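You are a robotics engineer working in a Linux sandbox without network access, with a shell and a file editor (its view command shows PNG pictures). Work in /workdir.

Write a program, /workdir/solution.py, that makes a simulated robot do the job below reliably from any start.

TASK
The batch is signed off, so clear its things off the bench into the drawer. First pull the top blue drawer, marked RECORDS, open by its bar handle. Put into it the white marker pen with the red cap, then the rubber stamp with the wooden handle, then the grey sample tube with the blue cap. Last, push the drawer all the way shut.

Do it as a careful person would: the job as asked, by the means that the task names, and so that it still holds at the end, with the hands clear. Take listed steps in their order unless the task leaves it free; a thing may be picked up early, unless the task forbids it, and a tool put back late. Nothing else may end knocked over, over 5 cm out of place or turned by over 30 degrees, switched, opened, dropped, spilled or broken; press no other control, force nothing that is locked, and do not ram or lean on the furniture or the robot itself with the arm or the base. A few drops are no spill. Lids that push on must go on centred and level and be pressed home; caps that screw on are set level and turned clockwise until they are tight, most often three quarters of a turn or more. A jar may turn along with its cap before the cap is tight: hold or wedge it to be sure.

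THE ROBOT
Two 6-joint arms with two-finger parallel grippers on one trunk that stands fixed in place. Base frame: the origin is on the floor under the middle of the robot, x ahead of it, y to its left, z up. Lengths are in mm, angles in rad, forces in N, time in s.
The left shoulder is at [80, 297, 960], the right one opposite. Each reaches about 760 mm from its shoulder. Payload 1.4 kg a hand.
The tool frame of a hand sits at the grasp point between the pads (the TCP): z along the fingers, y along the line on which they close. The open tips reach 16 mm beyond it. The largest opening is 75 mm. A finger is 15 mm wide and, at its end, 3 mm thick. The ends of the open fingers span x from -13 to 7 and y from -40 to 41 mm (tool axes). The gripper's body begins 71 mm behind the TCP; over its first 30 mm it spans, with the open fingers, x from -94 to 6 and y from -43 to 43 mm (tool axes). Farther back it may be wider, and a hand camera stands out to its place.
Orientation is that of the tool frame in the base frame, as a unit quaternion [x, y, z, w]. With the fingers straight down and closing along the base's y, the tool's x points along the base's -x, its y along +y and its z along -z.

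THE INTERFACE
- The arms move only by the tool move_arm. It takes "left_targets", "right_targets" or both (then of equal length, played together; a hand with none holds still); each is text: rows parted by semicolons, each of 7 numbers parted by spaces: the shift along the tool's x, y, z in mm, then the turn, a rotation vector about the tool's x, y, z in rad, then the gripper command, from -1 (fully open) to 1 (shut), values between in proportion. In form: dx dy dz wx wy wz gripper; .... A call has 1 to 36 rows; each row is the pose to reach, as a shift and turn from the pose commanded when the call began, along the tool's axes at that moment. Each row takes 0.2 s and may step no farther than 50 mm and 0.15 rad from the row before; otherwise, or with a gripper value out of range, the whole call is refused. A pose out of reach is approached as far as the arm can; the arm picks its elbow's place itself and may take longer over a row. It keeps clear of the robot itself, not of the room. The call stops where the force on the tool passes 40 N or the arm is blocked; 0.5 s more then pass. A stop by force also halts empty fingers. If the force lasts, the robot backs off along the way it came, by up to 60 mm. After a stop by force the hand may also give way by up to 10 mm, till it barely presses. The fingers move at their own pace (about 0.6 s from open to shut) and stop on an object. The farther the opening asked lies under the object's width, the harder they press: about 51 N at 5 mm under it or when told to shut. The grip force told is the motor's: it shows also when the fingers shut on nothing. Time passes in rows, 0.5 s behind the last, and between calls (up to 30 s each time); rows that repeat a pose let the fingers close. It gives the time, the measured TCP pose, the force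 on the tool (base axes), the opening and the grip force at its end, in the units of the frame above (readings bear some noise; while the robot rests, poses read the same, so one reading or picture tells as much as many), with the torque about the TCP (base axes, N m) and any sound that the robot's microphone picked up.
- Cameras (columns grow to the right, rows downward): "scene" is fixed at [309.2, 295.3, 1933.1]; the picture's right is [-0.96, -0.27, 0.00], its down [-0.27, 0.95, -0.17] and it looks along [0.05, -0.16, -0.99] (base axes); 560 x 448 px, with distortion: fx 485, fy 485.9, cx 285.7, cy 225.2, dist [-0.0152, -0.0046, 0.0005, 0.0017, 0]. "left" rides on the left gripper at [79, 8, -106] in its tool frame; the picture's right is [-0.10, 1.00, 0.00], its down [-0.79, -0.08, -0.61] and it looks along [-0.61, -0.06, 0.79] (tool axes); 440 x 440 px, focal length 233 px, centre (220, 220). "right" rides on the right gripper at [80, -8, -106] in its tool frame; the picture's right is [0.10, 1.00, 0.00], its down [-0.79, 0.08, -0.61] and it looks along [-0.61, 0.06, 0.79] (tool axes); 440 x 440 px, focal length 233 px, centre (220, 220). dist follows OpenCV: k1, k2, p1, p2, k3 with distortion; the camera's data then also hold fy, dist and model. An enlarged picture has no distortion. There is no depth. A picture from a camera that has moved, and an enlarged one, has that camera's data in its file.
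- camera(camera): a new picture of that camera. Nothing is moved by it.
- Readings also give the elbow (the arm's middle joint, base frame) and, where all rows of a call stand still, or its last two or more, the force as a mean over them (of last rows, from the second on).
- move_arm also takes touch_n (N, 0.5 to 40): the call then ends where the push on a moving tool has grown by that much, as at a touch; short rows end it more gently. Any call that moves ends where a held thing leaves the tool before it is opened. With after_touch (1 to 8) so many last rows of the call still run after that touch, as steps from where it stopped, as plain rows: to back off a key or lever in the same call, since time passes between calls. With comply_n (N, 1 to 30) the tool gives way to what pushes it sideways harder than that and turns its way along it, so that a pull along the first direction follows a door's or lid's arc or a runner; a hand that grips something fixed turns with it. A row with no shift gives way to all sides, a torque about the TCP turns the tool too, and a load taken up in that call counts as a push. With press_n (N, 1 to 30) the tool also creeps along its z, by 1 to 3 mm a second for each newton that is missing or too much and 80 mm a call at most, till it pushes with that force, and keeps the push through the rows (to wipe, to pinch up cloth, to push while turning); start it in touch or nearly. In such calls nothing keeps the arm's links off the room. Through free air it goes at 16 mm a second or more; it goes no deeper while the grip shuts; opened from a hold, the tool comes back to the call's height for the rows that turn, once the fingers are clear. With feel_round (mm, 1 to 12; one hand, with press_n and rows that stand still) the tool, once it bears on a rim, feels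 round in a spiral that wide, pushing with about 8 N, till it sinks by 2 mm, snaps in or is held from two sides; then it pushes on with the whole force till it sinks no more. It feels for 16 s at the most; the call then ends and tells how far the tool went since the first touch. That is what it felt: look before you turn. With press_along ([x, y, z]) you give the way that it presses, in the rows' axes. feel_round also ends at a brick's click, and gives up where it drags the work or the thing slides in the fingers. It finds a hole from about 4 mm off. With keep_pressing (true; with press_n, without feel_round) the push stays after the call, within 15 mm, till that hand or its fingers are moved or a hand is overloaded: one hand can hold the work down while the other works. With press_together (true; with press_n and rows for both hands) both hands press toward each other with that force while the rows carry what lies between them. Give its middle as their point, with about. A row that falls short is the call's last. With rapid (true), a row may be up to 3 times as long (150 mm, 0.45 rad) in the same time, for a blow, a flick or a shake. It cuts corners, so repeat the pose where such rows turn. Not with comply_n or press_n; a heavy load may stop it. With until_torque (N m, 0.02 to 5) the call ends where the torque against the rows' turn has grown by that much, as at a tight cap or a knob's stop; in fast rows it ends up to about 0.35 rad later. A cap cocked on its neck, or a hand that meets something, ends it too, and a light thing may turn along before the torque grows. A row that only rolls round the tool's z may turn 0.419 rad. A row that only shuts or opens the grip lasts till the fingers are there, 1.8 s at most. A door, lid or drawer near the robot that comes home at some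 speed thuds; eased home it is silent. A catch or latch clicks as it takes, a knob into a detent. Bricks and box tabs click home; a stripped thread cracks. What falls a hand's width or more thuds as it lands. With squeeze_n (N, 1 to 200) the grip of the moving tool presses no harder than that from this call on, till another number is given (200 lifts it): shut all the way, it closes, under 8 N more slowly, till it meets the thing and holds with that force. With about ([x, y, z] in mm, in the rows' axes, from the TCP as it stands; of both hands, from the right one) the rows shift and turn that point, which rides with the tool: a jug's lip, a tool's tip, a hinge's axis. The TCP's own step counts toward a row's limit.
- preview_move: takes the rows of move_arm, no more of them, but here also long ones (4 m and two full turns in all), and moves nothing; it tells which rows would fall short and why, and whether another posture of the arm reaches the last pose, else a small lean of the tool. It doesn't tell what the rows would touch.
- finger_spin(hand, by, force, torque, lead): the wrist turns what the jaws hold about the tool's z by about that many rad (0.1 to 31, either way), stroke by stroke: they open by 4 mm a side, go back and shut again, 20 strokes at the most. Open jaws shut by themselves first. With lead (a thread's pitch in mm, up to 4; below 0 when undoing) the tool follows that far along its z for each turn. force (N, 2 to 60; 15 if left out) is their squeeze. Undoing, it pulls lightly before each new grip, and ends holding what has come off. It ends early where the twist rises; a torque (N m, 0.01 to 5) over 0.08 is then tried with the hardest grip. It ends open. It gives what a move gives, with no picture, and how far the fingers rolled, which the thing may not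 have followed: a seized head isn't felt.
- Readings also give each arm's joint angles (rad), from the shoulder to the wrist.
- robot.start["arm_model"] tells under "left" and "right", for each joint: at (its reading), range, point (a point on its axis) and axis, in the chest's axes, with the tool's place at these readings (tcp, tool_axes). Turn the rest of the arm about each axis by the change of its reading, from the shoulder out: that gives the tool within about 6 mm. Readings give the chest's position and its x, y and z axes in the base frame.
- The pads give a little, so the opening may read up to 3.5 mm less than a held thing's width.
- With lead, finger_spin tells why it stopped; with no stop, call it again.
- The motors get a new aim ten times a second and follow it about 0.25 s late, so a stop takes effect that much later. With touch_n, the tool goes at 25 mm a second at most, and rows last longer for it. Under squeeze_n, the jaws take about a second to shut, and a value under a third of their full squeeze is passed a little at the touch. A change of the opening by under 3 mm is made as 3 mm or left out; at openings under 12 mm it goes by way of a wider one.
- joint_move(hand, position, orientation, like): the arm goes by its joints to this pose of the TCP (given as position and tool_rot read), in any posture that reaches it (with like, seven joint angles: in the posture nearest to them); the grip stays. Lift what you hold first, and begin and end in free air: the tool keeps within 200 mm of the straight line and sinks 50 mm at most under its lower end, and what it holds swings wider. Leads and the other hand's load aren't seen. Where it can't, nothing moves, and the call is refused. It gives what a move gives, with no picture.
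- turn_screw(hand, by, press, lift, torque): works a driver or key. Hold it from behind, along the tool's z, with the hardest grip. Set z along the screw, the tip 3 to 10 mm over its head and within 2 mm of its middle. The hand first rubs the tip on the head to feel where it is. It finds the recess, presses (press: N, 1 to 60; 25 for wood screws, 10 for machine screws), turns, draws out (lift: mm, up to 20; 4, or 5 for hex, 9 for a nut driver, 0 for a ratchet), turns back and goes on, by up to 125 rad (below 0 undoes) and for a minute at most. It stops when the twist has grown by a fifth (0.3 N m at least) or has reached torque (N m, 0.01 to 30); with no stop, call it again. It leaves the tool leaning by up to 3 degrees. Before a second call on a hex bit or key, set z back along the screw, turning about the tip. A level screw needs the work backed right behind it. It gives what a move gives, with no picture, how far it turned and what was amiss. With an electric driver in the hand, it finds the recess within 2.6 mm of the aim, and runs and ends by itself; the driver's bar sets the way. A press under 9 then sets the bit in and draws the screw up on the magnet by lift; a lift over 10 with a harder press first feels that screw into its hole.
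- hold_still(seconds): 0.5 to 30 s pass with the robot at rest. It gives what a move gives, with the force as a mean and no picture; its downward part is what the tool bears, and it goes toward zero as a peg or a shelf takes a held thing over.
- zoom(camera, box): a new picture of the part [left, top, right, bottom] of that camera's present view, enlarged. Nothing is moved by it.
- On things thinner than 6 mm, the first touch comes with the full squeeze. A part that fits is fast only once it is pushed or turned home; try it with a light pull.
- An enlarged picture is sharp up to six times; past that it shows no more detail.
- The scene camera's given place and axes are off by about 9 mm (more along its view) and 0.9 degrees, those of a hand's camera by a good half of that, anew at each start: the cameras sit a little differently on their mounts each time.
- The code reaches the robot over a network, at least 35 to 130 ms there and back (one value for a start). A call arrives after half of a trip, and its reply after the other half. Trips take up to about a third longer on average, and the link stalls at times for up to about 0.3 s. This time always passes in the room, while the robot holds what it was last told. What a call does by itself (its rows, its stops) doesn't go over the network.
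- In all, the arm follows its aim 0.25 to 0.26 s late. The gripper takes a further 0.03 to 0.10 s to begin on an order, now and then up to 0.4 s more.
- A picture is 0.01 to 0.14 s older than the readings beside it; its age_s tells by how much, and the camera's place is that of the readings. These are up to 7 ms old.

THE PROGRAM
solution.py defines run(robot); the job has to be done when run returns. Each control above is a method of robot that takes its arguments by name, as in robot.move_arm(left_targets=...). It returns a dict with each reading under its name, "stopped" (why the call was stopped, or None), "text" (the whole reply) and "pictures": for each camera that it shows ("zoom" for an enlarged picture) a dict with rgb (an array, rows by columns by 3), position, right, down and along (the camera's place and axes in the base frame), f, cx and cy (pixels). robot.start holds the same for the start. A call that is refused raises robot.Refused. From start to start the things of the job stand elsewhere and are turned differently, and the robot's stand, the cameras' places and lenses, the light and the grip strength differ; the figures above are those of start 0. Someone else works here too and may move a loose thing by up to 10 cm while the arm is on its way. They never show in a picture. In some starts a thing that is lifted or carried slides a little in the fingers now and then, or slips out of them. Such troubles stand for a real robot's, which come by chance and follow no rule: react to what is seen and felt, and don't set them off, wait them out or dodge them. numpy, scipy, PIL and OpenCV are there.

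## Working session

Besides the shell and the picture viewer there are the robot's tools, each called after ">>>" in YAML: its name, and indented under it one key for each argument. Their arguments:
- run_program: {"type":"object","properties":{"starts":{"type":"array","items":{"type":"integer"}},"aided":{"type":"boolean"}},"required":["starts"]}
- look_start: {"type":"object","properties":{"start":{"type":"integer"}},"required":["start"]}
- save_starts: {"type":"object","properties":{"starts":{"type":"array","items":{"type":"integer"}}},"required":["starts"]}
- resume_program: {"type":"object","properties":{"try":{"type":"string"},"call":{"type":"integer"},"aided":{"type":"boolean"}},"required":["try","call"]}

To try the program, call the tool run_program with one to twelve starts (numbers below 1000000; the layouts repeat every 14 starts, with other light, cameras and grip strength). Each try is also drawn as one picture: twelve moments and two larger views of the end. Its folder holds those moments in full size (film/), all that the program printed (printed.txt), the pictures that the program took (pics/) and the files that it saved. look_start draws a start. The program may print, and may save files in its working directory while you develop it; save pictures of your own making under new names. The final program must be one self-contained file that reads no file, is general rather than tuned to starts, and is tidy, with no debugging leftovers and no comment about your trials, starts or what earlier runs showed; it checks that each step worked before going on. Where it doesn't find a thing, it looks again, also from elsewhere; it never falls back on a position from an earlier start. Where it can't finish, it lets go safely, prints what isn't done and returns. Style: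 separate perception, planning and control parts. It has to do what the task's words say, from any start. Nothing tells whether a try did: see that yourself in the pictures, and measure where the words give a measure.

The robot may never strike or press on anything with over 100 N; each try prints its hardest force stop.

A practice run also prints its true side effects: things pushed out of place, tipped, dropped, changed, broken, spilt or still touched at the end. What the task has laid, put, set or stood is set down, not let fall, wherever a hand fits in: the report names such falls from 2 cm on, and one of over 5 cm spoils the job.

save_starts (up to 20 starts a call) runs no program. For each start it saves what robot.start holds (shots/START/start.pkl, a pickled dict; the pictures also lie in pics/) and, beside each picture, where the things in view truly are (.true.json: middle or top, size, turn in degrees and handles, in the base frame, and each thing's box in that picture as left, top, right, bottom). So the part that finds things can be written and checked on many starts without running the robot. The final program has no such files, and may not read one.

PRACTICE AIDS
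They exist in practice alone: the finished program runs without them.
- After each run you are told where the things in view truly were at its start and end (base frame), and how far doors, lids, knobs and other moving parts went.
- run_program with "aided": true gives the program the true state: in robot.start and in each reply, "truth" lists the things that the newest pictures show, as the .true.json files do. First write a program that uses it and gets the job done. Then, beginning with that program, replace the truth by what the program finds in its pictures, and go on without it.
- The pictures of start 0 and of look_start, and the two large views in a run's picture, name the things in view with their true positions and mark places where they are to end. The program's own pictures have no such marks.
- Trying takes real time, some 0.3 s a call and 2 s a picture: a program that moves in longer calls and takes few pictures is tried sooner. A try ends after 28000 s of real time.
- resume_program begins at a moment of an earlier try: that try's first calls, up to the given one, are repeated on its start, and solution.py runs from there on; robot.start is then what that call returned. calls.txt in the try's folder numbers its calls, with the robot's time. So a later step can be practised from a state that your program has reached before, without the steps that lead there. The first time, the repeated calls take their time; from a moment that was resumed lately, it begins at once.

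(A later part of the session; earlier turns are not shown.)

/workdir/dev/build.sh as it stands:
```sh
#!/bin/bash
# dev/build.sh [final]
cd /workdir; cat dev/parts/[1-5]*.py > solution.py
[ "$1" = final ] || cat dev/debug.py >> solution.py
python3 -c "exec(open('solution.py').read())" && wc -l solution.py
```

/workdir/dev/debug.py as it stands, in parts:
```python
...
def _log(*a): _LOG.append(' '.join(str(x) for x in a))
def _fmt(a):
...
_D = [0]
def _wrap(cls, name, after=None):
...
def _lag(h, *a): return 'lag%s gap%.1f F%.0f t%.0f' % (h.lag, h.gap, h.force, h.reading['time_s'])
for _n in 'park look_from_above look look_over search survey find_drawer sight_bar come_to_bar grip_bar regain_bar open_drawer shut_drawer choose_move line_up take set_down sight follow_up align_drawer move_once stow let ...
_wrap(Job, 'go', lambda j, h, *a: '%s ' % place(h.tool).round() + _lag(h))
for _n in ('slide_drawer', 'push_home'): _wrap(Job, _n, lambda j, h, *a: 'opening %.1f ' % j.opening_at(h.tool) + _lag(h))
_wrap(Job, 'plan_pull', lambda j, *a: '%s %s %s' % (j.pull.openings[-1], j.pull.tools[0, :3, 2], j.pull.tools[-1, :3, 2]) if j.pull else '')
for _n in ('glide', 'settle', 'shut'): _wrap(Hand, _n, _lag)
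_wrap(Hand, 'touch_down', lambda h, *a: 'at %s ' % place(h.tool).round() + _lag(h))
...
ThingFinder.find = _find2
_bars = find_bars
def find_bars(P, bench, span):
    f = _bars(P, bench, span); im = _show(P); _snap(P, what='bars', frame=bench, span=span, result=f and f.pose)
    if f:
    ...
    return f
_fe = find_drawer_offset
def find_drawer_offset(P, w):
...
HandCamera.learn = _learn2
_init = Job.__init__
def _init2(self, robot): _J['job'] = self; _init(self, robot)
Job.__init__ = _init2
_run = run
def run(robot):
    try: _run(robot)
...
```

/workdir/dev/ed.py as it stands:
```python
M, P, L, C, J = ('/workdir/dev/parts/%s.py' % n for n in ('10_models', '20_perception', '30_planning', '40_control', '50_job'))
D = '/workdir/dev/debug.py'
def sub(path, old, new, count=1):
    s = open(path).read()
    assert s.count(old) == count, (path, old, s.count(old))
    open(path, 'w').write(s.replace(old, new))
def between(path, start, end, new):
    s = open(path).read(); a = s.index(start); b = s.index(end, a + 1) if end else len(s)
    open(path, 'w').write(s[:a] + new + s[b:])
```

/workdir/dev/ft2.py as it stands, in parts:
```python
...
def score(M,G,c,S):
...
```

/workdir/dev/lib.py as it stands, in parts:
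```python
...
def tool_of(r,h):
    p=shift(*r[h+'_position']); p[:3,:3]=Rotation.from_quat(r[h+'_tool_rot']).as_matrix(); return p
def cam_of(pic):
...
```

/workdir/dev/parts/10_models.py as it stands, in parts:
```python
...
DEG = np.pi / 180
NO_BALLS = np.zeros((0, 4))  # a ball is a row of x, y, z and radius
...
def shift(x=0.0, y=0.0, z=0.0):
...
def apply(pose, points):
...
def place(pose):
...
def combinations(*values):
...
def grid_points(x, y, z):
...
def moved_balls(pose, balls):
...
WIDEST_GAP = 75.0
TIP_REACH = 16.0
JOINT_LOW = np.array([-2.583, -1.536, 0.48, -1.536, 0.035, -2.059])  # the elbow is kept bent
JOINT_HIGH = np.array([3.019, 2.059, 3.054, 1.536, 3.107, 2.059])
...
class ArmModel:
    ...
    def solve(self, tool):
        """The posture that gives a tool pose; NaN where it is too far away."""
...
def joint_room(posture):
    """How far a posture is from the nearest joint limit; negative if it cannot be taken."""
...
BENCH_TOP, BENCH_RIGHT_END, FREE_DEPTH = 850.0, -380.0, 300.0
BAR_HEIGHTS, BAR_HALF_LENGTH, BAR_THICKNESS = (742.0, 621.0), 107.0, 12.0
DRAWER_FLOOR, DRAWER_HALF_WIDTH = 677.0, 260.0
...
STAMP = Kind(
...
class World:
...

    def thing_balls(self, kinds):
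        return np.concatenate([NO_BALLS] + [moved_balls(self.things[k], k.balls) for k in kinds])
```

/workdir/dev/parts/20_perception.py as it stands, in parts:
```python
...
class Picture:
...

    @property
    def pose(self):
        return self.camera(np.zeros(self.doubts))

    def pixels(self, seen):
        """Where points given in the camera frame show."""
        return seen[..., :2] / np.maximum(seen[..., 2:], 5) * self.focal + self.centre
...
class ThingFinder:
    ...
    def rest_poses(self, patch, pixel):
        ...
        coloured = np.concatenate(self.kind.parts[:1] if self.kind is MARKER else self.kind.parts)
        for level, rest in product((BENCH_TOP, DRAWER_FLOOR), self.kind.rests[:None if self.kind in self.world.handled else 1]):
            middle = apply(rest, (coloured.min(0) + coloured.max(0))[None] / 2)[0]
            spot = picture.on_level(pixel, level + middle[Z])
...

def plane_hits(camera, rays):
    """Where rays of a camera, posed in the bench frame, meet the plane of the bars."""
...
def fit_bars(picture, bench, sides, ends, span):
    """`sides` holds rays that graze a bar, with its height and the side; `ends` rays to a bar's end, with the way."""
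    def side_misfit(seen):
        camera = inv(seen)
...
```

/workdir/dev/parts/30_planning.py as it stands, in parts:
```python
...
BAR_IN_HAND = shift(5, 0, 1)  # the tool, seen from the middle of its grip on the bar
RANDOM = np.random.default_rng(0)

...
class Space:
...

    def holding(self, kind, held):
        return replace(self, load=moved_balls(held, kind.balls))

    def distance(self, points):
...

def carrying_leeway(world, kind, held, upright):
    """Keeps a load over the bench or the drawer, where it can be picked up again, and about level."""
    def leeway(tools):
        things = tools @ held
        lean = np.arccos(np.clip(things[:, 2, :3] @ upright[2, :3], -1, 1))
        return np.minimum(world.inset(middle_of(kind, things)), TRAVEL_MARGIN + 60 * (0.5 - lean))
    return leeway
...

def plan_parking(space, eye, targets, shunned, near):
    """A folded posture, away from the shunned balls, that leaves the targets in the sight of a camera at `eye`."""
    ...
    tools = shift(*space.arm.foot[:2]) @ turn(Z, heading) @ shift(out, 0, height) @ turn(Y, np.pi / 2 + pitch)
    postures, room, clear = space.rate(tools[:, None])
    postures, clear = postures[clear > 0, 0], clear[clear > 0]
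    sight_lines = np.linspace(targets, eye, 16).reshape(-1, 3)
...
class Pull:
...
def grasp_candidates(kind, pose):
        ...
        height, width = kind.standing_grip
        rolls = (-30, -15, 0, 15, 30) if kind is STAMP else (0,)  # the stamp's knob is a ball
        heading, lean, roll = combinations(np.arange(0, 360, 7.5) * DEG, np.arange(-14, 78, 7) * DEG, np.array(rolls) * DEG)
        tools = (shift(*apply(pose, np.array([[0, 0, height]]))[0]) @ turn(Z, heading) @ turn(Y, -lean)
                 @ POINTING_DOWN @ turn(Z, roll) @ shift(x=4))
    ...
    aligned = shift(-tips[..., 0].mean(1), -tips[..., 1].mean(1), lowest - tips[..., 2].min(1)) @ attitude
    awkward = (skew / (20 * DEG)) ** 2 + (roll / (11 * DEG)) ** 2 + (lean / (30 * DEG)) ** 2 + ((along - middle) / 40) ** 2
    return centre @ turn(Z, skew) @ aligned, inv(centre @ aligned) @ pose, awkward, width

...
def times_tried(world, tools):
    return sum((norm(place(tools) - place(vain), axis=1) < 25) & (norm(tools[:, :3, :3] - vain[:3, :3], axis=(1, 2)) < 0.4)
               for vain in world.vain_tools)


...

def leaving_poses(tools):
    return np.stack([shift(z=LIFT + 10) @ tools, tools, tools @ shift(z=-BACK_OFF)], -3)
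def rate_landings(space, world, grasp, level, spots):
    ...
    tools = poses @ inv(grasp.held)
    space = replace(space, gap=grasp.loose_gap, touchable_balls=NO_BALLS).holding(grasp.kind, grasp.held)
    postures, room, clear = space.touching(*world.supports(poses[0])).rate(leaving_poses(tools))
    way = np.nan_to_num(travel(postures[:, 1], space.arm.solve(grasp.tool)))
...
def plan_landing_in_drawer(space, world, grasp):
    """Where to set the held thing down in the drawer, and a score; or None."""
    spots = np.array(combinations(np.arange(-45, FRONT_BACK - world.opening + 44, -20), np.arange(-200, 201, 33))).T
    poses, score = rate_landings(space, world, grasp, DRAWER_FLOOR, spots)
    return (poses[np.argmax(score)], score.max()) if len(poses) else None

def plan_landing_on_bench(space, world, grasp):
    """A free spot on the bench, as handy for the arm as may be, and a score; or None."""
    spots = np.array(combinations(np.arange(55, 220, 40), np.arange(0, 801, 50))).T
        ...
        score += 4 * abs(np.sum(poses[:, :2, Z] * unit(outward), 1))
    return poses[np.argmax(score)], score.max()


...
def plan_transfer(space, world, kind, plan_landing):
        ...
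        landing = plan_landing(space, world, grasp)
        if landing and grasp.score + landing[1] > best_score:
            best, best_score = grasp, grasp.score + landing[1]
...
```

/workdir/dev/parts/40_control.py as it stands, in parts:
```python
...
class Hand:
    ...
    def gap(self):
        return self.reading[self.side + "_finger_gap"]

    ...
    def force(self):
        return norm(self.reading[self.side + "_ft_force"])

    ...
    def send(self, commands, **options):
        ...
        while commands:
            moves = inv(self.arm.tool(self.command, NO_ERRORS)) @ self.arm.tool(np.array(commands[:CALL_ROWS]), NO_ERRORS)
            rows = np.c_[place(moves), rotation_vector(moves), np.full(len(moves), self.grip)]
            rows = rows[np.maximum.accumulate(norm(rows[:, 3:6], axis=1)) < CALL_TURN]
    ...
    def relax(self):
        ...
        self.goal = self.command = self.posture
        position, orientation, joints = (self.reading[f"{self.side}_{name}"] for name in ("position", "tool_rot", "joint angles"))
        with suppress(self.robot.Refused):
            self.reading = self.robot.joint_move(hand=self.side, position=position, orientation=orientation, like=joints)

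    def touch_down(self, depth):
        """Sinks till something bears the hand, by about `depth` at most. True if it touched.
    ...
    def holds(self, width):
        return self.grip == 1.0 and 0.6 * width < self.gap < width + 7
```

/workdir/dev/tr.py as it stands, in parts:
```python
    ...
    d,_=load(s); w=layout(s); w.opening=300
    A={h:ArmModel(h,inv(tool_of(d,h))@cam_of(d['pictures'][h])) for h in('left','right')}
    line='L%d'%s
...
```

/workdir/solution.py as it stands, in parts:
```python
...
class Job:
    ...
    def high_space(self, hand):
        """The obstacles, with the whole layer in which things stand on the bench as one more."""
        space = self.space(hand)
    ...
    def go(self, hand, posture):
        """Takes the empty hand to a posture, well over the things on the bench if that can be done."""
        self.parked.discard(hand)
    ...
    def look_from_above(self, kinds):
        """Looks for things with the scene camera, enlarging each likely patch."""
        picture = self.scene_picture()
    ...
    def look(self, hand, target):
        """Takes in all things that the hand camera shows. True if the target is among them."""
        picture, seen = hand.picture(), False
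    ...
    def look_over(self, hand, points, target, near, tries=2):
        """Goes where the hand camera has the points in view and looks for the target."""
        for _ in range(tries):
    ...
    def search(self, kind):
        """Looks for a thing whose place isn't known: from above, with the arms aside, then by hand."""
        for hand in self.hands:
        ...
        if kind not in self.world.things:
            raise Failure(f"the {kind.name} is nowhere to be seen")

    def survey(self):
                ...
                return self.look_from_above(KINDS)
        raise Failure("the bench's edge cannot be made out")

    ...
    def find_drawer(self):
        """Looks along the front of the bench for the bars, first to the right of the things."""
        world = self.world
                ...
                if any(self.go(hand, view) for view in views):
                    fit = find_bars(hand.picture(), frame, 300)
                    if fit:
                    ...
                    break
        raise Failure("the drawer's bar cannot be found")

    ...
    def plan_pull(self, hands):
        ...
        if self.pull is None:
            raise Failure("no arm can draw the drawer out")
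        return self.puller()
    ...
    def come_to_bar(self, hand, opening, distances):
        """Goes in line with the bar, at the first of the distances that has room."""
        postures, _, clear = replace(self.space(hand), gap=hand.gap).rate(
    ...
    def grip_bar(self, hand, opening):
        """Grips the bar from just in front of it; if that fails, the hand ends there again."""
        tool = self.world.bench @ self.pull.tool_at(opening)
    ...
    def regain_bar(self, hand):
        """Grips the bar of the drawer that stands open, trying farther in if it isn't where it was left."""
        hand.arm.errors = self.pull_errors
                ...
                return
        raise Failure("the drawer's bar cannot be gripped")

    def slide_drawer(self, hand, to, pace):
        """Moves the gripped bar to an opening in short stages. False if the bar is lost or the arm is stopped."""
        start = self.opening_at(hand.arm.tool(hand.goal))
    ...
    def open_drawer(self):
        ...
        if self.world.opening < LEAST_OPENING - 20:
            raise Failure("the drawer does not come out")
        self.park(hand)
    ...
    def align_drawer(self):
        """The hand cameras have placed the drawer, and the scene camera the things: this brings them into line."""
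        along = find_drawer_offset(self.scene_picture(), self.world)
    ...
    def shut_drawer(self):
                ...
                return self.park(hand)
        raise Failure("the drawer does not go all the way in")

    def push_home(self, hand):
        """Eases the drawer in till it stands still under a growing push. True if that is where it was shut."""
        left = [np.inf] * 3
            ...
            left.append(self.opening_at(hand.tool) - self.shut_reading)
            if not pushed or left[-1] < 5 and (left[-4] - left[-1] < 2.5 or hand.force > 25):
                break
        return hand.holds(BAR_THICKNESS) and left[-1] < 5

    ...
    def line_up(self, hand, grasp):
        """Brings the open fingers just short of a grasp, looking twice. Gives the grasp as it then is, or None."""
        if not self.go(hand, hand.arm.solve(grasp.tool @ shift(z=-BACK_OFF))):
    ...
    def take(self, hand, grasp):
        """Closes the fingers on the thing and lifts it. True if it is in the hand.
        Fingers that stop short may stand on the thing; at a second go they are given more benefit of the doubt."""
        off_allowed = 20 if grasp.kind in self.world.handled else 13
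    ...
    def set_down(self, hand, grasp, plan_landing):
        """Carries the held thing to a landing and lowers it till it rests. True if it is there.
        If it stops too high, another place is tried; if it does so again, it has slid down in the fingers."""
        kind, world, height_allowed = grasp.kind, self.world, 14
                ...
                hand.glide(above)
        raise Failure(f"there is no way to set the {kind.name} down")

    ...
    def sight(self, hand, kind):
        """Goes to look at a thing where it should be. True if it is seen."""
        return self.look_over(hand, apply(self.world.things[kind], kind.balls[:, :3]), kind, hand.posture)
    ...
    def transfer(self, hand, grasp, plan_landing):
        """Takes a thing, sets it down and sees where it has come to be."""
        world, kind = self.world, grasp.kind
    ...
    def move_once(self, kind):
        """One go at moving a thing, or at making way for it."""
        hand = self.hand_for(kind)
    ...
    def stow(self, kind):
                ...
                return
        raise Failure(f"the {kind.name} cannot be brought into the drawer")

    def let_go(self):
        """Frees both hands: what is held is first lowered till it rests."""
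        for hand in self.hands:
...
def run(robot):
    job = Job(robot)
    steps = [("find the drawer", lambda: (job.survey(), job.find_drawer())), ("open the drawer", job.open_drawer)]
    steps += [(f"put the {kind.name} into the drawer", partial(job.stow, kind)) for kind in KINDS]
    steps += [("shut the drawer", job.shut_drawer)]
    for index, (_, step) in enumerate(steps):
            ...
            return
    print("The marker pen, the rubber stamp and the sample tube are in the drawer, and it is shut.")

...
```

```bash
cd /workdir; for s in 51 57; do awk '/push_home/{p=1} p' runs/021_start$s/log.txt | cut -c1-100 | head -22; done; tail -25 runs/021_start57/calls.txt | cut -c1-200 | head -14
```

```text
 push_home(right)->True opening -10.1 lag[-17.4   7.4  -3.5] gap11.2 F21 t217 [0.1s]
  glide([546. -22. 742.],1.0)->True lag[-8.2  6.6 -3.7] gap11.4 F8 t200 [0.0s]
  glide([549. -22. 742.],1.0)->True lag[-8.6  6.8 -3. ] gap11.4 F9 t201 [0.0s]
  glide([552. -22. 742.],1.0)->True lag[-8.3  6.9 -2.9] gap11.4 F11 t203 [0.0s]
  glide([555. -23. 742.],1.0)->True lag[-8.3  6.1 -3.2] gap11.4 F8 t204 [0.0s]
  glide([558. -23. 742.],1.0)->True lag[-8.8  7.1 -2.3] gap11.4 F11 t205 [0.0s]
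  glide([561. -23. 742.],1.0)->True lag[-6.8  6.8 -3.3] gap11.4 F8 t207 [0.0s]
  glide([564. -23. 742.],1.0)->True lag[-7.7  7.7 -2.7] gap11.4 F10 t208 [0.0s]
  glide([567. -23. 742.],1.0)->True lag[-7.9  7.1 -3.2] gap11.4 F11 t210 [0.0s]
  glide([570. -23. 742.],1.0)->True lag[-8.1  7.5 -3.1] gap11.4 F10 t211 [0.0s]
  glide([573. -23. 742.],1.0)->True lag[-8.9  7.8 -3.1] gap11.4 F10 t212 [0.0s]
  glide([576. -23. 742.],1.0)->True lag[-9.6  7.3 -4.1] gap11.4 F10 t213 [0.0s]
   SOUND ['heard: thud']
  glide([579. -23. 742.],1.0)->True lag[-12.2   7.4  -3.8] gap11.4 F15 t215 [0.0s]
  glide([582. -23. 742.],1.0)->True lag[-14.8   7.5  -3.7] gap11.2 F17 t216 [0.0s]
  glide([585. -23. 742.],1.0)->True lag[-17.4   7.4  -3.5] gap11.2 F21 t217 [0.0s]
 glide([514. -12. 756.])->True lag[-1.  -2.6 -4.4] gap46.2 F5 t221 [0.0s]
 park(right)->None  [0.3s]
  go(right,arr)->True [ 327. -346. 1001.] lag[0.9 0.7 1.3] gap75.0 F4 t230 [0.3s]
left errors [ 1.3  1.  -0.3  5.1  0.2 -1. ] [ 1.3 -2.2  3.5] mount [ 5.4  5.4 -8.5]
right errors [ 0.2 -0.2  1.5  0.6 -0.1 -1. ] [ 1.6 -8.   0.9] mount [-1.2 -4.2  6.4]
 push_home(right)->True opening 0.3 lag[-17.8  -1.3   0.4] gap11.8 F24 t228 [0.1s]
  glide([611.  56. 742.],1.0)->True lag[-9.5  4.   1.7] gap11.8 F9 t214 [0.0s]
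  glide([613.  58. 742.],1.0)->True lag[-10.3   4.3   0.1] gap11.8 F11 t216 [0.0s]
  glide([616.  60. 742.],1.0)->True lag[-11.    2.6   0.2] gap11.8 F12 t218 [0.0s]
  glide([618.  62. 742.],1.0)->True lag[-10.9   4.1   0.9] gap11.8 F11 t219 [0.0s]
  glide([620.  64. 742.],1.0)->True lag[-10.6   4.2   1.4] gap11.8 F14 t221 [0.0s]
  glide([622.  66. 742.],1.0)->True lag[-11.4   3.4   0.8] gap11.8 F15 t223 [0.0s]
   SOUND ['heard: thud']
  glide([624.  68. 742.],1.0)->True lag[-13.3   2.    1. ] gap11.8 F20 t225 [0.0s]
  glide([626.  70. 742.],1.0)->True lag[-15.5   0.1   0.6] gap11.8 F21 t227 [0.0s]
  glide([628.  72. 742.],1.0)->True lag[-17.8  -1.3   0.4] gap11.8 F24 t228 [0.0s]
 glide([584.  25. 761.])->True lag[-2.9 -0.9 -4.7] gap45.8 F2 t233 [0.0s]
 park(right)->None  [0.2s]
  go(right,arr)->True [ 327. -300.  997.] lag[-2.7 -0.1 -3.2] gap74.9 F3 t240 [0.1s]
left errors [-0.7  0.7 -0.1  0.   0.3 -2.2] [ 4.7 12.2  2.4] mount [ 1.8 -4.2 -1.8]
right errors [ 0.8  0.3 -0.2  1.8  1.2  4.4] [16.7  0.5  1. ] mount [ 0.  -3.  -4.5]
105 186.0 s move_arm
106 189.7 s move_arm
107 191.3 s move_arm
108 193.1 s move_arm
109 194.9 s move_arm
110 195.8 s move_arm
111 198.0 s move_arm
112 201.0 s move_arm
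113 203.7 s move_arm
114 206.3 s move_arm
115 209.0 s move_arm
116 213.8 s move_arm
117 215.7 s move_arm
118 217.5 s move_arm
```

```bash
cd /workdir; python3 - <<'EOF'
exec(open('dev/ed.py').read())
sub(J,'''            if not pushed or left[-1] < 5 and (left[-4] - left[-1] < 2.5 or hand.force > 25):
                break
''','''            stalled = left[-4] - left[-1] < 2.5 or (left[-2] - left[-1] < 1.2 and hand.force > 25)
            if not pushed or (stalled and left[-1] < 5):
                break
''')
EOF
dev/build.sh final; awk 'length>120{print FILENAME":"FNR": "length}' dev/parts/*.py; python3 -m pyflakes solution.py; python3 - <<'EOF'
import ast,re,collections
s=open('/workdir/solution.py').read(); t=ast.parse(s)
names=collections.Counter(re.findall(r'[A-Za-z_]\w*',s))
d=set()
for n in ast.walk(t):
    if isinstance(n,(ast.FunctionDef,ast.ClassDef)): d.add(n.name)
    if isinstance(n,ast.Name) and isinstance(n.ctx,ast.Store): d.add(n.id)
    if isinstance(n,ast.Attribute) and isinstance(n.ctx,ast.Store): d.add(n.attr)
    if isinstance(n,ast.alias): d.add(n.asname or n.name)
print([x for x in d if names[x]<2])
for f in ast.walk(t):
    if isinstance(f,ast.FunctionDef):
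        st={n.id for n in ast.walk(f) if isinstance(n,ast.Name) and isinstance(n.ctx,ast.Store)}|{a.arg for a in f.args.args}
        ld={n.id for n in ast.walk(f) if isinstance(n,ast.Name) and isinstance(n.ctx,ast.Load)}
        u=st-ld-{'_','self'}
        if u: print(f.name,u)
        if f.end_lineno-f.lineno>30: print('long',f.name,f.end_lineno-f.lineno)
EOF
```

```text
1856 solution.py
dev/parts/20_perception.py:298: 128
dev/parts/30_planning.py:278: 124
dev/parts/30_planning.py:292: 123
dev/parts/30_planning.py:307: 123
dev/parts/40_control.py:65: 122
dev/parts/40_control.py:118: 130
dev/parts/40_control.py:120: 121
dev/parts/50_job.py:57: 121
dev/parts/50_job.py:205: 122
['run', 'TIP_REACH']
long find_bars 42
plan_parking {'room'}
python3.13: No module named pyflakes
```

```bash
cd /workdir; cp -r dev/parts dev/parts_v5; cp dev/debug.py dev/debug_v5.py; cat > dev/parts/50_job.py <<'EOF'
# ======================================================================================
# The job: getting about and looking, working the drawer, stowing the things
# ======================================================================================

BAR_SQUEEZE, THING_SQUEEZE = 40, 25
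GOOD_GRASP = 2.0  # a grasp with a lower score is made only if no better way is left


class Failure(Exception):
    pass


class Workplace:
    """The two hands and the scene camera, with what they have found out about the room."""

    def __init__(self, robot):
        self.robot = robot
        self.world = World()
        self.hands = [Hand(robot, "left"), Hand(robot, "right")]
        self.eye = np.array(robot.start["pictures"]["scene"]["position"])
        self.parked = set()
        self.no_parking = {hand: NO_BALLS for hand in self.hands}

    def other(self, hand):
        return self.hands[hand is self.hands[0]]

    def nearest_first(self, point):
        return sorted(self.hands, key=lambda hand: norm(hand.arm.foot - point))

    def space(self, hand, target=None):
        return free_space(self.world, hand.arm, self.other(hand).balls(), target)

    def high_space(self, hand):
        """The obstacles, with the whole layer in which things stand on the bench as one more."""
        space = self.space(hand)
        return replace(space, boxes=space.boxes + (OVER_THE_THINGS,))

    def go(self, hand, posture):
        """Takes the empty hand to a posture, well over the things on the bench if that can be done."""
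        if joint_room(posture) <= 0:
            return False
        self.parked.discard(hand)
        for _ in range(2):
            high, route = replace(self.high_space(hand), gap=hand.gap), None
            if high.clearance(np.array([hand.goal, posture])).min() > 0:
                route = plan_route(high, hand.goal, posture, margins=(TRAVEL_MARGIN,))
            if route is None:
                route = plan_route(replace(self.space(hand), gap=hand.gap), hand.goal, posture)
            if route is not None and hand.follow(route, BRISK if travel(hand.goal, posture) > 250 else STEADY):
                return True
        return False

    def park(self, *hands):
        """Folds arms away from the bench and the drawer, and out of the scene camera's way."""
        for hand in hands:
            if hand not in self.parked:
                posture = plan_parking(self.high_space(hand), self.eye, self.world.work_spots(),
                                       self.no_parking[hand], hand.posture)
                if self.go(hand, posture):
                    self.parked.add(hand)

    def let_go(self):
        """Frees both hands: what is held is first lowered till it rests."""
        for hand in self.hands:
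            if hand.shut_tight:
                if hand.gap > 3:
                    hand.touch_down(300)
                hand.relax()
                hand.back_off(BAR_GAP + 10, BACK_OFF)

    def scene_picture(self):
        return Picture.from_reply(self.robot.camera(camera="scene")["pictures"]["scene"])

    def zoom_on(self, picture, pixel, half=56):
        left, top = np.clip(pixel - half, 0, np.array(picture.rgb.shape[1::-1]) - 2 * half).astype(int).tolist()
        reply = self.robot.zoom(camera="scene", box=[left, top, left + 2 * half, top + 2 * half])
        return Picture.from_reply(reply["pictures"]["zoom"])

    def survey(self):
        for _ in range(3):
            self.world.bench = find_bench(self.scene_picture())
            if self.world.bench is not None:
                self.look_from_above(KINDS)
                return
        raise Failure("the bench's edge cannot be made out")

    def look_from_above(self, kinds):
        """Looks for things with the scene camera, enlarging each likely patch."""
        picture = self.scene_picture()
        for kind in kinds:
            for pixel in ThingFinder(picture, self.world, kind).likely_pixels()[:3]:
                fit = ThingFinder(self.zoom_on(picture, pixel), self.world, kind).find()
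                if fit:
                    self.world.put(kind, fit.pose)
                    break

    def look(self, hand, target):
        """Takes in all things that the hand camera shows. True if the target is among them."""
        picture, fit = hand.picture(), None
        for kind in [k for k in KINDS[::-1] if k is not target and not self.world.in_drawer(k)] + [target]:
            fit = ThingFinder(picture, self.world, kind).find()
            if fit:
                hand.camera.learn(fit)
                self.world.put(kind, fit.pose, fit.anchored)
        return fit is not None

    def look_over(self, hand, points, target, tries):
        """Goes where the hand camera has the points in view and looks for the target."""
        near = hand.posture
        for _ in range(tries):
            views = plan_views(self.high_space(hand), points, (200, 380), (0.45, 1.65), near)
            if any(self.go(hand, view) for view in views):
                hand.open_to(WIDEST_GAP)
                if self.look(hand, target):
                    return True
            near = near + RANDOM.normal(0, 0.5, 6)
        return False

    def sight(self, hand, kind):
        """Goes to look at a thing where it should be. True if it is seen."""
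        return self.look_over(hand, apply(self.world.things[kind], kind.balls[:, :3]), kind, tries=2)

    def search(self, kind):
        """Looks for a thing whose place isn't known: from above, with the arms aside, then by hand."""
        self.park(*self.hands)
        self.look_from_above([kind])
        for spot in self.world.search_spots():
            if kind not in self.world.things:
                hand = self.nearest_first(spot)[0]
                self.park(self.other(hand))
                self.look_over(hand, spot[None], kind, tries=1)
        if kind not in self.world.things:
            raise Failure(f"the {kind.name} is nowhere to be seen")


class DrawerWork:
    """Finds the top drawer, pulls it open by its bar and pushes it shut again."""

    def __init__(self, workplace):
        self.workplace, self.world = workplace, workplace.world
        self.hand = self.pull = None
        self.arm_errors = None    # those with which the bar was first gripped
        self.shut_reading = None  # the opening that the hand read on the shut drawer

    def open(self):
        self.workplace.survey()
        self.find()
        self.choose_pull(self.workplace.hands)
        self.workplace.park(self.workplace.other(self.hand))
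        self.first_grip()
        self.arm_errors, self.shut_reading = self.hand.arm.errors, self.opening_at(self.hand.tool)
        far = self.pull.openings[-1]
        for attempt in range(3):
            if attempt:
                self.grip_again()
            if self.slide(far, STEADY):
                self.slide(2 * far - self.world.opening, SLOW)  # makes up for the arm's give
            self.leave_bar()
            if self.world.opening > far - 45:
                break
        self.hand.open_to(WIDEST_GAP)
        if self.world.opening < LEAST_OPENING - 20:
            raise Failure("the drawer does not come out")
        self.workplace.park(self.hand)
        self.align()

    def shut(self):
        self.workplace.park(self.workplace.other(self.hand), self.hand)
        for _ in range(3):
            self.grip_again()
            home = self.slide(30, 2 * SLOW) and self.push_home()
            self.leave_bar()
            if home:
                self.world.opening = 0.0
                self.hand.open_to(WIDEST_GAP)
                self.workplace.park(self.hand)
                return
        raise Failure("the drawer does not go all the way in")

    def find(self):
        """Looks along the front of the bench for the bars, first to the right of the things."""
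        workplace, world = self.workplace, self.world
        beside = [world.local(place(pose))[Y] - 400 for pose in world.things.values()]
        for along in np.mean(beside or [0]) + np.array([0, -170, 170, 0, -340, 340, -510, 510, -680, 680]):
            frame = world.bench @ shift(y=along)
            for hand in workplace.nearest_first(place(frame)):
                views = plan_bar_views(workplace.space(hand), frame, hand.posture)
                if any(workplace.go(hand, view) for view in views):
                    fit = find_bars(hand.picture(), frame, 300)
                    if fit:
                        hand.camera.learn(fit)
                        world.bench, world.drawer_found = fit.pose, True
                        return
                    break
        raise Failure("the drawer's bar cannot be found")

    def align(self):
        """The hand cameras have placed the drawer, and the scene camera the things: this brings them into line."""
        along = find_drawer_offset(self.workplace.scene_picture(), self.world)
        change = np.r_[np.zeros(6), along * self.world.bench[:3, Y]]
        self.world.bench = self.world.bench @ shift(y=along)
        self.arm_errors = self.arm_errors + change
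        for hand in self.workplace.hands:
            if hand.camera.posture is not None:
                hand.arm.errors = hand.arm.errors + change

    def choose_pull(self, hands):
        pulls = {hand: plan_pull(free_space(self.world, hand.arm, NO_BALLS)) for hand in hands}
        if not any(pulls.values()):
            raise Failure("no arm can draw the drawer out")
        self.hand = max(filter(pulls.get, hands), key=lambda hand: pulls[hand].score)
        self.pull = pulls[self.hand]
        self.workplace.no_parking[self.workplace.other(self.hand)] = self.pull.swept_balls(self.world.bench)

    def tool_at(self, opening):
        return self.world.bench @ self.pull.tool_at(opening)

    def opening_at(self, tool):
        return -self.world.local(place(tool @ inv(BAR_IN_HAND)))[X]

    def sight_bar(self):
        fit = find_bars(self.hand.picture(), self.world.bench, 30)
        if fit:
            self.hand.camera.learn(fit)
        return fit is not None

    def come_to_bar(self, opening, distances):
        """Goes in line with the bar, at the first of the distances that has room."""
        space = replace(self.workplace.space(self.hand), gap=self.hand.gap)
        postures, _, clear = space.rate((self.tool_at(opening) @ shift(z=-np.array(distances)))[:, None])
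        return any(self.workplace.go(self.hand, posture) for posture in postures[clear > 0, 0])

    def grip_bar(self, opening):
        """Grips the bar from just in front of it; if that fails, the hand ends there again."""
        hand, tool = self.hand, self.tool_at(opening)
        hand.open_to(BAR_GAP)
        hand.glide(tool @ shift(z=-BAR_BACK_OFF / 2))
        hand.settle()
        if opening == 0:
            self.sight_bar()
        hand.glide(tool)
        hand.settle()
        hand.shut(BAR_SQUEEZE)
        if hand.holds(BAR_THICKNESS):
            return True
        self.leave_bar()
        return False

    def leave_bar(self):
        self.hand.relax()
        self.hand.back_off(BAR_GAP, BAR_BACK_OFF)

    def first_grip(self):
        """Closes in on the shut drawer's bar, sighting it on the way, and grips it."""
        for attempt in range(5):
            self.hand.open_to(WIDEST_GAP)
            if not (self.come_to_bar(0, [150, 125, 100, 75]) and self.sight_bar()):
                self.find()
                self.workplace.park(self.workplace.other(self.hand))
                continue
            self.choose_pull([self.hand])
            if self.come_to_bar(0, [70, BAR_BACK_OFF]) and (self.sight_bar() or attempt > 0) and self.grip_bar(0):
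                return
        raise Failure("the drawer's bar cannot be gripped")

    def grip_again(self):
        """Grips the bar of the drawer that stands open, trying farther in if it isn't where it was left."""
        self.hand.arm.errors = self.arm_errors
        for opening in np.maximum(self.world.opening - np.array([0, 15, -15, 30, 45, 60]), 0):
            if self.come_to_bar(opening, [BAR_BACK_OFF, BAR_BACK_OFF - 10]) and self.grip_bar(opening):
                return
        raise Failure("the drawer's bar cannot be gripped")

    def slide(self, to, pace):
        """Moves the gripped bar to an opening in short stages. False if the bar is lost or the arm is stopped."""
        hand = self.hand
        start = self.opening_at(hand.arm.tool(hand.goal))
        openings = np.linspace(start, to, int(abs(to - start) / 15) + 2)[1:]
        for stage in np.array_split(openings, int(abs(to - start) / 90) + 1):
            postures = hand.arm.solve(np.array([self.tool_at(opening) for opening in stage]))
            moved = joint_room(postures).min() > 0 and hand.follow(postures, pace, pause=False)
            if not hand.holds(BAR_THICKNESS):
                return False
            self.world.opening = max(self.opening_at(hand.tool), 0.0)
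            if not moved:
                return False
        return True

    def push_home(self):
        """Eases the drawer in till it stands still under a growing push. True if that is where it was shut."""
        hand, left = self.hand, [np.inf] * 3
        for aim in self.shut_reading + np.arange(12, -HOME_PUSH - 10, -3):
            pushed = hand.glide(self.tool_at(aim), CREEPING)
            left.append(self.opening_at(hand.tool) - self.shut_reading)
            stalled = left[-4] - left[-1] < 2.5 or (left[-2] - left[-1] < 1.2 and hand.force > 25)
            if not pushed or (stalled and left[-1] < 5):
                break
        return hand.holds(BAR_THICKNESS) and left[-1] < 5


class Stowing:
    """Brings the things from the bench into the open drawer."""

    def __init__(self, workplace):
        self.workplace, self.world = workplace, workplace.world

    def stow(self, kind):
        for _ in range(14):
            self.workplace.look_from_above([k for k in KINDS if not self.world.in_drawer(k)])
            if kind not in self.world.things:
                self.workplace.search(kind)
            self.move_once(kind)
            if self.world.in_drawer(kind):
                return
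        raise Failure(f"the {kind.name} cannot be brought into the drawer")

    def move_once(self, kind):
        """One go at moving a thing, or at making way for it."""
        workplace, world = self.workplace, self.world
        hands = workplace.nearest_first(place(world.things[kind]))
        hand = next((hand for hand in hands if within_reach(world, hand.arm, kind)), hands[0])
        workplace.park(workplace.other(hand))
        if not workplace.sight(hand, kind):
            world.forget(kind)
        elif not world.in_drawer(kind):
            planned, plan_landing = plan_move(world, hand.arm, workplace.other(hand).balls(), kind)
            grasp = planned and self.line_up(hand, planned)
            if grasp:
                self.transfer(hand, grasp, plan_landing)
            elif planned:
                world.vain_tools.append(planned.tool)
                if norm(place(hand.tool) - place(planned.tool)) < BACK_OFF * 1.5:
                    hand.back_off(hand.gap, BACK_OFF / 2)

    def line_up(self, hand, grasp):
        """Brings the open fingers just short of a grasp, looking twice. Gives the grasp as it then is, or None."""
        workplace, kind = self.workplace, grasp.kind
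        if not (workplace.go(hand, hand.arm.solve(grasp.tool @ shift(z=-BACK_OFF))) and workplace.look(hand, kind)):
            return None
        grasp = adjusted_grasp(workplace.space(hand, kind), self.world, grasp)
        if grasp is None:
            return None
        hand.open_to(grasp.gap)
        if not hand.glide(grasp.tool @ shift(z=-BACK_OFF / 2)):
            return None
        hand.settle()
        workplace.look(hand, kind)
        return adjusted_grasp(workplace.space(hand, kind), self.world, grasp)

    def transfer(self, hand, grasp, plan_landing):
        """Takes a thing, sets it down and sees where it has come to be."""
        world, kind = self.world, grasp.kind
        taken = self.take(hand, grasp)
        placed = taken and self.set_down(hand, grasp, plan_landing)
        if not taken:
            world.vain_tools.append(grasp.tool)
        if not placed:
            world.put(kind, world.beneath(kind, hand.tool @ grasp.held))
        hand.back_off(grasp.loose_gap if taken else grasp.gap, BACK_OFF)
        seen = (placed and self.workplace.look(hand, kind)) or self.workplace.sight(hand, kind)
        felt_in_drawer = placed and world.in_drawer(kind)
        if not (seen or felt_in_drawer):
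            world.forget(kind)

    def take(self, hand, grasp):
        """Closes the fingers on the thing and lifts it. True if it is in the hand.
        Fingers that stop short may stand on the thing; at a second go they get more benefit of the doubt."""
        off_allowed = 20 if grasp.kind in self.world.handled else 13
        self.world.handled.add(grasp.kind)
        if stands(grasp.pose):
            there = hand.glide(grasp.tool)
            hand.settle(4)
        else:
            there = hand.glide(shift(z=12) @ grasp.tool) and hand.touch_down(35)
        if there and norm(place(hand.tool) - place(grasp.tool)) < off_allowed:
            hand.shut(THING_SQUEEZE)
        hand.relax()
        if hand.holds(grasp.width) and not hand.glide(lifted(grasp.tool)):
            hand.glide(shift(z=LIFT / 2) @ grasp.tool)
        return hand.holds(grasp.width)

    def set_down(self, hand, grasp, plan_landing):
        """Carries the held thing to a landing and lowers it till it rests. True if it is there.
        If it stops too high, another place is tried; if it does so again, it has slid down in the fingers."""
        kind, world, height_allowed = grasp.kind, self.world, 14
        for planner in (plan_landing, plan_landing, plan_landing, plan_landing_on_bench):
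            space = self.workplace.space(hand, kind)
            landing = planner(space, world, grasp)
            if landing is None:
                continue
            above, tool, _ = leaving_poses(landing.pose @ inv(grasp.held))
            route = plan_route(space.holding(grasp, hand.gap), hand.goal, hand.arm.solve(above),
                               carrying_leeway(world, grasp))
            rests = (route is not None and hand.follow(route, STEADY) and hand.glide(shift(z=20) @ tool)
                     and hand.touch_down(50))
            hand.relax()
            off = place(hand.tool) - place(tool)
            if not hand.holds(grasp.width):
                return False
            if rests and off[Z] < height_allowed:
                world.put(kind, shift(*off[:2]) @ landing.pose)
                return True
            world.vain_tools.append(tool)
            if rests:
                height_allowed = off[Z] + 8
                hand.glide(above)
        raise Failure(f"there is no way to set the {kind.name} down")


def run(robot):
    workplace = Workplace(robot)
    drawer, stowing = DrawerWork(workplace), Stowing(workplace)
    steps = [("open the drawer", drawer.open)]
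    steps += [(f"put the {kind.name} into the drawer", partial(stowing.stow, kind)) for kind in KINDS]
    steps += [("shut the drawer", drawer.shut)]
    for index, (_, step) in enumerate(steps):
        try:
            step()
        except Exception as reason:  # whatever has gone wrong, the hands must be freed
            with suppress(robot.Refused):
                workplace.let_go()
            print(f"Stopped: {reason}. Not done: " + "; ".join(name for name, _ in steps[index:]) + ".")
            return
    print("The marker pen, the rubber stamp and the sample tube are in the drawer, and it is shut.")
EOF
python3 - <<'EOF'
exec(open('dev/ed.py').read())
# ---- models
sub(M,'TIP_REACH = 16.0\n','')
sub(M,'''    def thing_balls(self''','''    def work_spots(self):
        """Points on the bench and in the open drawer, and its front's right end."""
        x, y = combinations((-250, -100, 60, 220), np.arange(-200, 701, 150))
        spots = np.c_[x, y, np.where(x < 0, DRAWER_FLOOR, BENCH_TOP)][(x > 0) | (y < DRAWER_HALF_WIDTH)]
        return apply(self.bench, np.r_[spots, [(FRONT_FACE - self.opening, -FRONT_HALF_WIDTH, FRONT_TOP)]])

    def search_spots(self):
        """Where to look for a lost thing, the likeliest places first."""
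        spots = [(-self.opening / 2 + 25, y, DRAWER_FLOOR) for y in (150, 0, -150)]
        spots += [(x, y, BENCH_TOP) for y in (350, 550, 150, 750, -50, -250) for x in (70, 220) if y > 0 or x < 100]
        return apply(self.bench, np.array(spots))

    def thing_balls(self''')
# ---- perception
sub(P,'''        for level, rest in product((BENCH_TOP, DRAWER_FLOOR), self.kind.rests[:None if self.kind in self.world.handled else 1]):
''','''        rests = self.kind.rests if self.kind in self.world.handled else self.kind.rests[:1]
        for level, rest in product((BENCH_TOP, DRAWER_FLOOR), rests):
''')
between(P,'def find_bars(','def plane_hits','''class BarFinder:
    """Finds the bars of the top two drawers: long grey ridges on blue, with no blue over the top one.
    The picture is unfolded onto the bars' plane, once for each of some slopes that they may seem to have."""

    SLOPES = np.arange(-0.21, 0.22, 0.015)
    LEAST_RIDGE = 0.22

    def __init__(self, picture, bench, span):
        self.picture, self.bench, self.span = picture, bench, span
        self.y, self.z = np.arange(-span - 200, span + 200, 3.0), np.arange(380, 990, 2.5)
        self.camera = inv(bench) @ picture.pose
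        self.pivot = np.clip(self.camera[Y, 3], -span, span)
        mask = np.where(picture.free, picture.colours["cabinet"], np.nan)
        self.blue = np.array([picture.sample(mask, self.plane(slope), np.nan) for slope in self.SLOPES])
        flanks = np.minimum(np.roll(self.blue, 6, 1), np.roll(self.blue, -6, 1))
        self.ridge = np.nan_to_num(flanks - self.blue).clip(0)
        self.long_ridge = uniform_filter1d(self.ridge, 64, axis=2, mode="constant")

    def plane(self, slope):
        return apply(self.bench, grid_points(0, self.y, self.z[:, None] + slope * (self.y - self.pivot)))

    def find(self):
        """The Fit of the bench frame, within `span` to either side of where it is thought to be; or None."""
        drop = abs(self.z - BAR_HEIGHTS[0])
        over = uniform_filter1d(uniform_filter1d(np.nan_to_num(self.blue), 64, axis=2), 16, axis=1)
        merit = self.long_ridge - 2 * np.roll(over, -48, 1) - drop[:, None] / 600
        merit[:, drop > 95] = -1
        merit[:, :, abs(self.y) > self.span + 60] = -1
        _, top_row, column = np.unravel_index(np.argmax(merit), merit.shape)
        if merit.max() < self.LEAST_RIDGE:
            return None
        sides, ends = [], []
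        for height, within in zip(BAR_HEIGHTS, (1, 35)):
            near = abs(self.z - self.z[top_row] - height + BAR_HEIGHTS[0]) < within
            strength = self.long_ridge[:, :, column] * near
            if strength.max() >= self.LEAST_RIDGE:
                tilt, row = np.unravel_index(np.argmax(strength), strength.shape)
                line = np.nan_to_num(self.blue[tilt, row], nan=-1)
                first, last = longest_run(uniform_filter1d(self.ridge[tilt, row], 9) > 0.3, line)
                sides.append(self.side_rays(tilt, row, first, last, height))
                ends += self.end_rays(tilt, row, first, last, line)
        return fit_bars(self.picture, self.bench, np.concatenate(sides), np.reshape(ends, (-1, 4)), self.span)

    def side_rays(self, tilt, row, first, last, height):
        """Rays that graze the straight part of a bar, each with the bar's height and the side."""
        rays = self.picture.rays(edge_points(self.picture.colours["cabinet"], self.picture.free))
        _, y, z = plane_hits(self.camera, rays).T
        above = z - self.z[row] - self.SLOPES[tilt] * (y - self.pivot)
        low, high = np.clip((self.y[first] + 25, self.y[last] - 25), -self.span - 55, self.span + 55)
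        own = thinned(np.flatnonzero((abs(above) < 15) & (y > low) & (y < high)), 60)
        return np.c_[rays[own], np.full(len(own), height), np.sign(above[own])]

    def end_rays(self, tilt, row, first, last, line):
        """Rays to those ends of a bar that have blue beyond them, each with the way that it points."""
        ends = []
        for end, way in ((first, -1), (last, 1)):
            beyond = line[np.clip(end + way * np.arange(2, 9), 0, len(line) - 1)]
            if beyond.min() >= 0 and beyond.mean() > 0.7:
                pixel = self.picture.project(self.plane(self.SLOPES[tilt])[None, row, end])
                ends.append((*self.picture.rays(pixel)[0], way))
        return ends


''')
sub(P,'''    """`sides` holds rays that graze a bar, with its height and the side; `ends` rays to a bar's end, with the way."""
''','''    """Fits the bench frame to rays that graze the bars and to rays that meet their ends. Gives a Fit or None."""
''')
sub(J,'find_bars(hand.picture(), frame, 300)','BarFinder(hand.picture(), frame, 300).find()')
sub(J,'find_bars(self.hand.picture(), self.world.bench, 30)','BarFinder(self.hand.picture(), self.world.bench, 30).find()')
# ---- planning
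sub(L,'''    def holding(self, kind, held):
        return replace(self, load=moved_balls(held, kind.balls))
''','''    def holding(self, grasp, gap):
        return replace(self, load=moved_balls(grasp.held, grasp.kind.balls), gap=gap, touchable_balls=NO_BALLS)
''')
sub(L,'''def carrying_leeway(world, kind, held, upright):''','def carrying_leeway(world, grasp):')
sub(L,'things = tools @ held\n','things = tools @ grasp.held\n')
sub(L,'@ upright[2, :3]','@ grasp.pose[2, :3]')
sub(L,'world.inset(middle_of(kind, things))','world.inset(middle_of(grasp.kind, things))')
sub(L,'def plan_parking(','''def plan_bar_views(space, frame, near):
    """Postures from which the hand camera looks in under the worktop at the drawers below a bench frame."""
    def well_in_front(eyes):
        return apply(inv(frame), eyes)[:, X] < -0.9 * (eyes[:, Z] - BAR_HEIGHTS[0])

    front = np.array([(0, -150, BAR_HEIGHTS[0]), (0, 150, BAR_HEIGHTS[0]), (0, 0, 610), (0, 0, 830)])
    return plan_views(space, apply(frame, front), (330, 520), (0.3, 1.2), near, well_in_front)


def plan_parking(''')
sub(L,'    postures, room, clear = space.rate(tools[:, None])\n    postures, clear = postures[clear','    postures, _, clear = space.rate(tools[:, None])\n    postures, clear = postures[clear')
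sub(L,'''        rolls = (-30, -15, 0, 15, 30) if kind is STAMP else (0,)  # the stamp's knob is a ball
        heading, lean, roll = combinations(np.arange(0, 360, 7.5) * DEG, np.arange(-14, 78, 7) * DEG, np.array(rolls) * DEG)
''','''        rolls = np.arange(-30, 31, 15) * DEG if kind is STAMP else 0.0  # the stamp's knob is a ball
        heading, lean, roll = combinations(np.arange(0, 360, 7.5) * DEG, np.arange(-14, 78, 7) * DEG, rolls)
''')
sub(L,'''    awkward = (skew / (20 * DEG)) ** 2 + (roll / (11 * DEG)) ** 2 + (lean / (30 * DEG)) ** 2 + ((along - middle) / 40) ** 2
''','''    awkward = np.sum(np.square([skew / (20 * DEG), roll / (11 * DEG), lean / (30 * DEG), (along - middle) / 40]), 0)
''')
sub(L,'''    return sum((norm(place(tools) - place(vain), axis=1) < 25) & (norm(tools[:, :3, :3] - vain[:3, :3], axis=(1, 2)) < 0.4)
               for vain in world.vain_tools)
''','''    return sum((norm(place(tools) - place(vain), axis=1) < 25)
               & (norm(tools[:, :3, :3] - vain[:3, :3], axis=(1, 2)) < 0.4) for vain in world.vain_tools)
''')
sub(L,'def leaving_poses(','''def adjusted_grasp(space, world, grasp):
    """The grasp on the thing where it was last seen; None if it has moved away or the fingers have no room."""
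    adjusted = grasp.following(world.things[grasp.kind])
    space = replace(space, gap=grasp.gap).touching(*world.supports(grasp.pose))
    roomy = space.clearance(space.arm.solve(taking_poses(adjusted.tool)[1:3])).min() > 3
    return adjusted if roomy and same_place(grasp.kind, adjusted.pose, grasp.pose, 15) else None


def within_reach(world, arm, kind):
    """Whether an arm could take a thing if nothing else were in the way."""
    alone = world.without(*set(KINDS) - {kind})
    return bool(plan_grasps(free_space(alone, arm, NO_BALLS, kind), alone, kind))


@dataclass(frozen=True)
class Landing:
    pose: np.ndarray  # of the thing as it is to rest
    score: float


def leaving_poses(''')
sub(L,'replace(space, gap=grasp.loose_gap, touchable_balls=NO_BALLS).holding(grasp.kind, grasp.held)\n    postures, room, clear = space.touching(*world.supports(poses[0])).rate(','space.holding(grasp, grasp.loose_gap).touching(*world.supports(poses[0]))\n    postures, room, clear = space.rate(')
sub(L,'"""Where to set the held thing down in the drawer, and a score; or None."""','"""The best Landing for the held thing in the drawer, or None."""')
sub(L,'return (poses[np.argmax(score)], score.max()) if len(poses)','return Landing(poses[np.argmax(score)], score.max()) if len(poses)')
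sub(L,'"""A free spot on the bench, as handy for the arm as may be, and a score; or None."""','"""A Landing on a free spot of the bench, as handy for the arm as may be; or None."""')
sub(L,'    return poses[np.argmax(score)], score.max()\n','    return Landing(poses[np.argmax(score)], score.max())\n')
sub(L,'landing[1]','landing.score',2)
s=open(L).read().rstrip('\n')+'''


def plan_move(world, arm, idle_balls, kind):
    """The next grasp on the way to having a thing in the drawer (or None), and how to plan its landing.
    A thing in the way is set aside, and one that cannot go straight into the drawer goes by way of the bench."""
    def transfer(what, plan_landing):
        return plan_transfer(free_space(world, arm, idle_balls, what), world, what, plan_landing)

    def best_score(*removed):
        cleared = world.without(*removed)
        grasps = plan_grasps(free_space(cleared, arm, idle_balls, kind), cleared, kind)
        return grasps[0].score if grasps else -np.inf

    direct = transfer(kind, plan_landing_in_drawer)
    if direct and direct.score > GOOD_GRASP:
        return direct, plan_landing_in_drawer
    as_it_is = best_score()
    for neighbour in [k for k in world.things if k is not kind and not world.in_drawer(k)]:
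        if best_score(neighbour) > as_it_is + 2.5:
            aside = transfer(neighbour, plan_landing_on_bench)
            if aside and aside.score > min(as_it_is, GOOD_GRASP):
                return aside, plan_landing_on_bench
    if direct and direct.score > as_it_is - 4:
        return direct, plan_landing_in_drawer
    return transfer(kind, plan_landing_on_bench), plan_landing_on_bench


'''
open(L,'w').write(s)
g='GOOD_GRASP = 2.0  # a grasp with a lower score is made only if no better way is left\n'
sub(J,g,''); sub(L,'RANDOM = np',g+'RANDOM = np')
# ---- control
sub(C,'''            moves = inv(self.arm.tool(self.command, NO_ERRORS)) @ self.arm.tool(np.array(commands[:CALL_ROWS]), NO_ERRORS)
''','''            tools = self.arm.tool(np.array([self.command] + commands[:CALL_ROWS]), NO_ERRORS)
            moves = inv(tools[0]) @ tools[1:]
''')
sub(C,'''        position, orientation, joints = (self.reading[f"{self.side}_{name}"] for name in ("position", "tool_rot", "joint angles"))
        with suppress(self.robot.Refused):
            self.reading = self.robot.joint_move(hand=self.side, position=position, orientation=orientation, like=joints)
''','''        with suppress(self.robot.Refused):
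            self.reading = self.robot.joint_move(hand=self.side, position=self.read("position"),
                                                 orientation=self.read("tool_rot"), like=self.read("joint angles"))
''')
sub(C,'''    @property
    def posture(self):
        return np.array(self.reading[self.side + "_joint angles"])''','''    def read(self, name):
        return self.reading[f"{self.side}_{name}"]

    @property
    def posture(self):
        return np.array(self.read("joint angles"))''')
sub(C,'self.reading[self.side + "_finger_gap"]','self.read("finger_gap")')
sub(C,'self.reading[self.side + "_ft_force"]','self.read("ft_force")')
sub(C,'''    @property
    def force(self):''','''    @property
    def shut_tight(self):
        return self.grip == 1.0

    @property
    def force(self):''')
sub(C,'return self.grip == 1.0 and 0.6','return self.shut_tight and 0.6')
# ---- debug hooks
between(D,"for _n in 'park look_from_above","for _n in ('glide'","""for _n in 'park look_from_above look look_over search survey sight let_go'.split(): _wrap(Workplace, _n)
for _n in 'find sight_bar come_to_bar grip_bar grip_again open shut align'.split(): _wrap(DrawerWork, _n)
for _n in 'line_up take set_down move_once stow'.split(): _wrap(Stowing, _n)
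_wrap(Workplace, 'go', lambda j, h, *a: '%s ' % place(h.tool).round() + _lag(h))
for _n in ('slide', 'push_home'): _wrap(DrawerWork, _n, lambda j, *a: 'opening %.1f ' % j.opening_at(j.hand.tool) + _lag(j.hand))
_wrap(DrawerWork, 'choose_pull', lambda j, *a: '%s %s %s %s' % (j.hand.side, j.pull.openings[-1], j.pull.tools[0, :3, 2], j.pull.tools[-1, :3, 2]) if j.pull else '')
_pm = plan_move
def plan_move(w, a, b, k):
    r = _pm(w, a, b, k); _log(' ' * _D[0] + 'choose_move(%s)->%s' % (k.name, _fmt(r))); return r
""")
sub(D,'''_bars = find_bars
def find_bars(P, bench, span):
    f = _bars(P, bench, span); im''','''_bars = BarFinder.find
def _bars2(self):
    P, bench, span = self.picture, self.bench, self.span
    f = _bars(self); im''')
sub(D,'_fe = find_drawer_offset','BarFinder.find = _bars2\n_fe = find_drawer_offset')
sub(D,'_init = Job.__init__','_init = Workplace.__init__'); sub(D,'Job.__init__ = _init2','Workplace.__init__ = _init2')
sub(D,'_run = run\n','''_lg = Workplace.let_go
def _lg2(self): _log(_tb.format_exc()); _lg(self)
Workplace.let_go = _lg2
_run = run
''')
EOF
echo 'def find_bars(P,f,s): return BarFinder(P,f,s).find()' >> dev/lib.py; sed -i 's/slide_drawer/slide/' dev/brief.py
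dev/build.sh; awk 'length>120{print FILENAME":"FNR": "length}' dev/parts/*.py; python3 dev/tb.py old; for f in dev/parts/[1-4]*; do tail -c 3 $f | xxd | head -1; done
```

```text
2035 solution.py
172
old 2 ['020_48:9', '021_62:9'] [ 2.51  5.66 28.94] [0.74 2.31 4.5 ]bash: xxd: command not found
bash: xxd: command not found
bash: xxd: command not found
bash: xxd: command not found
```

```bash
cd /workdir; python3 - <<'EOF'
import glob
for f in sorted(glob.glob('dev/parts/*.py')):
    s=open(f).read().rstrip('\n')+('\n' if '50_' in f else '\n\n\n'); open(f,'w').write(s)
EOF
dev/build.sh
```

```text
2035 solution.py
```

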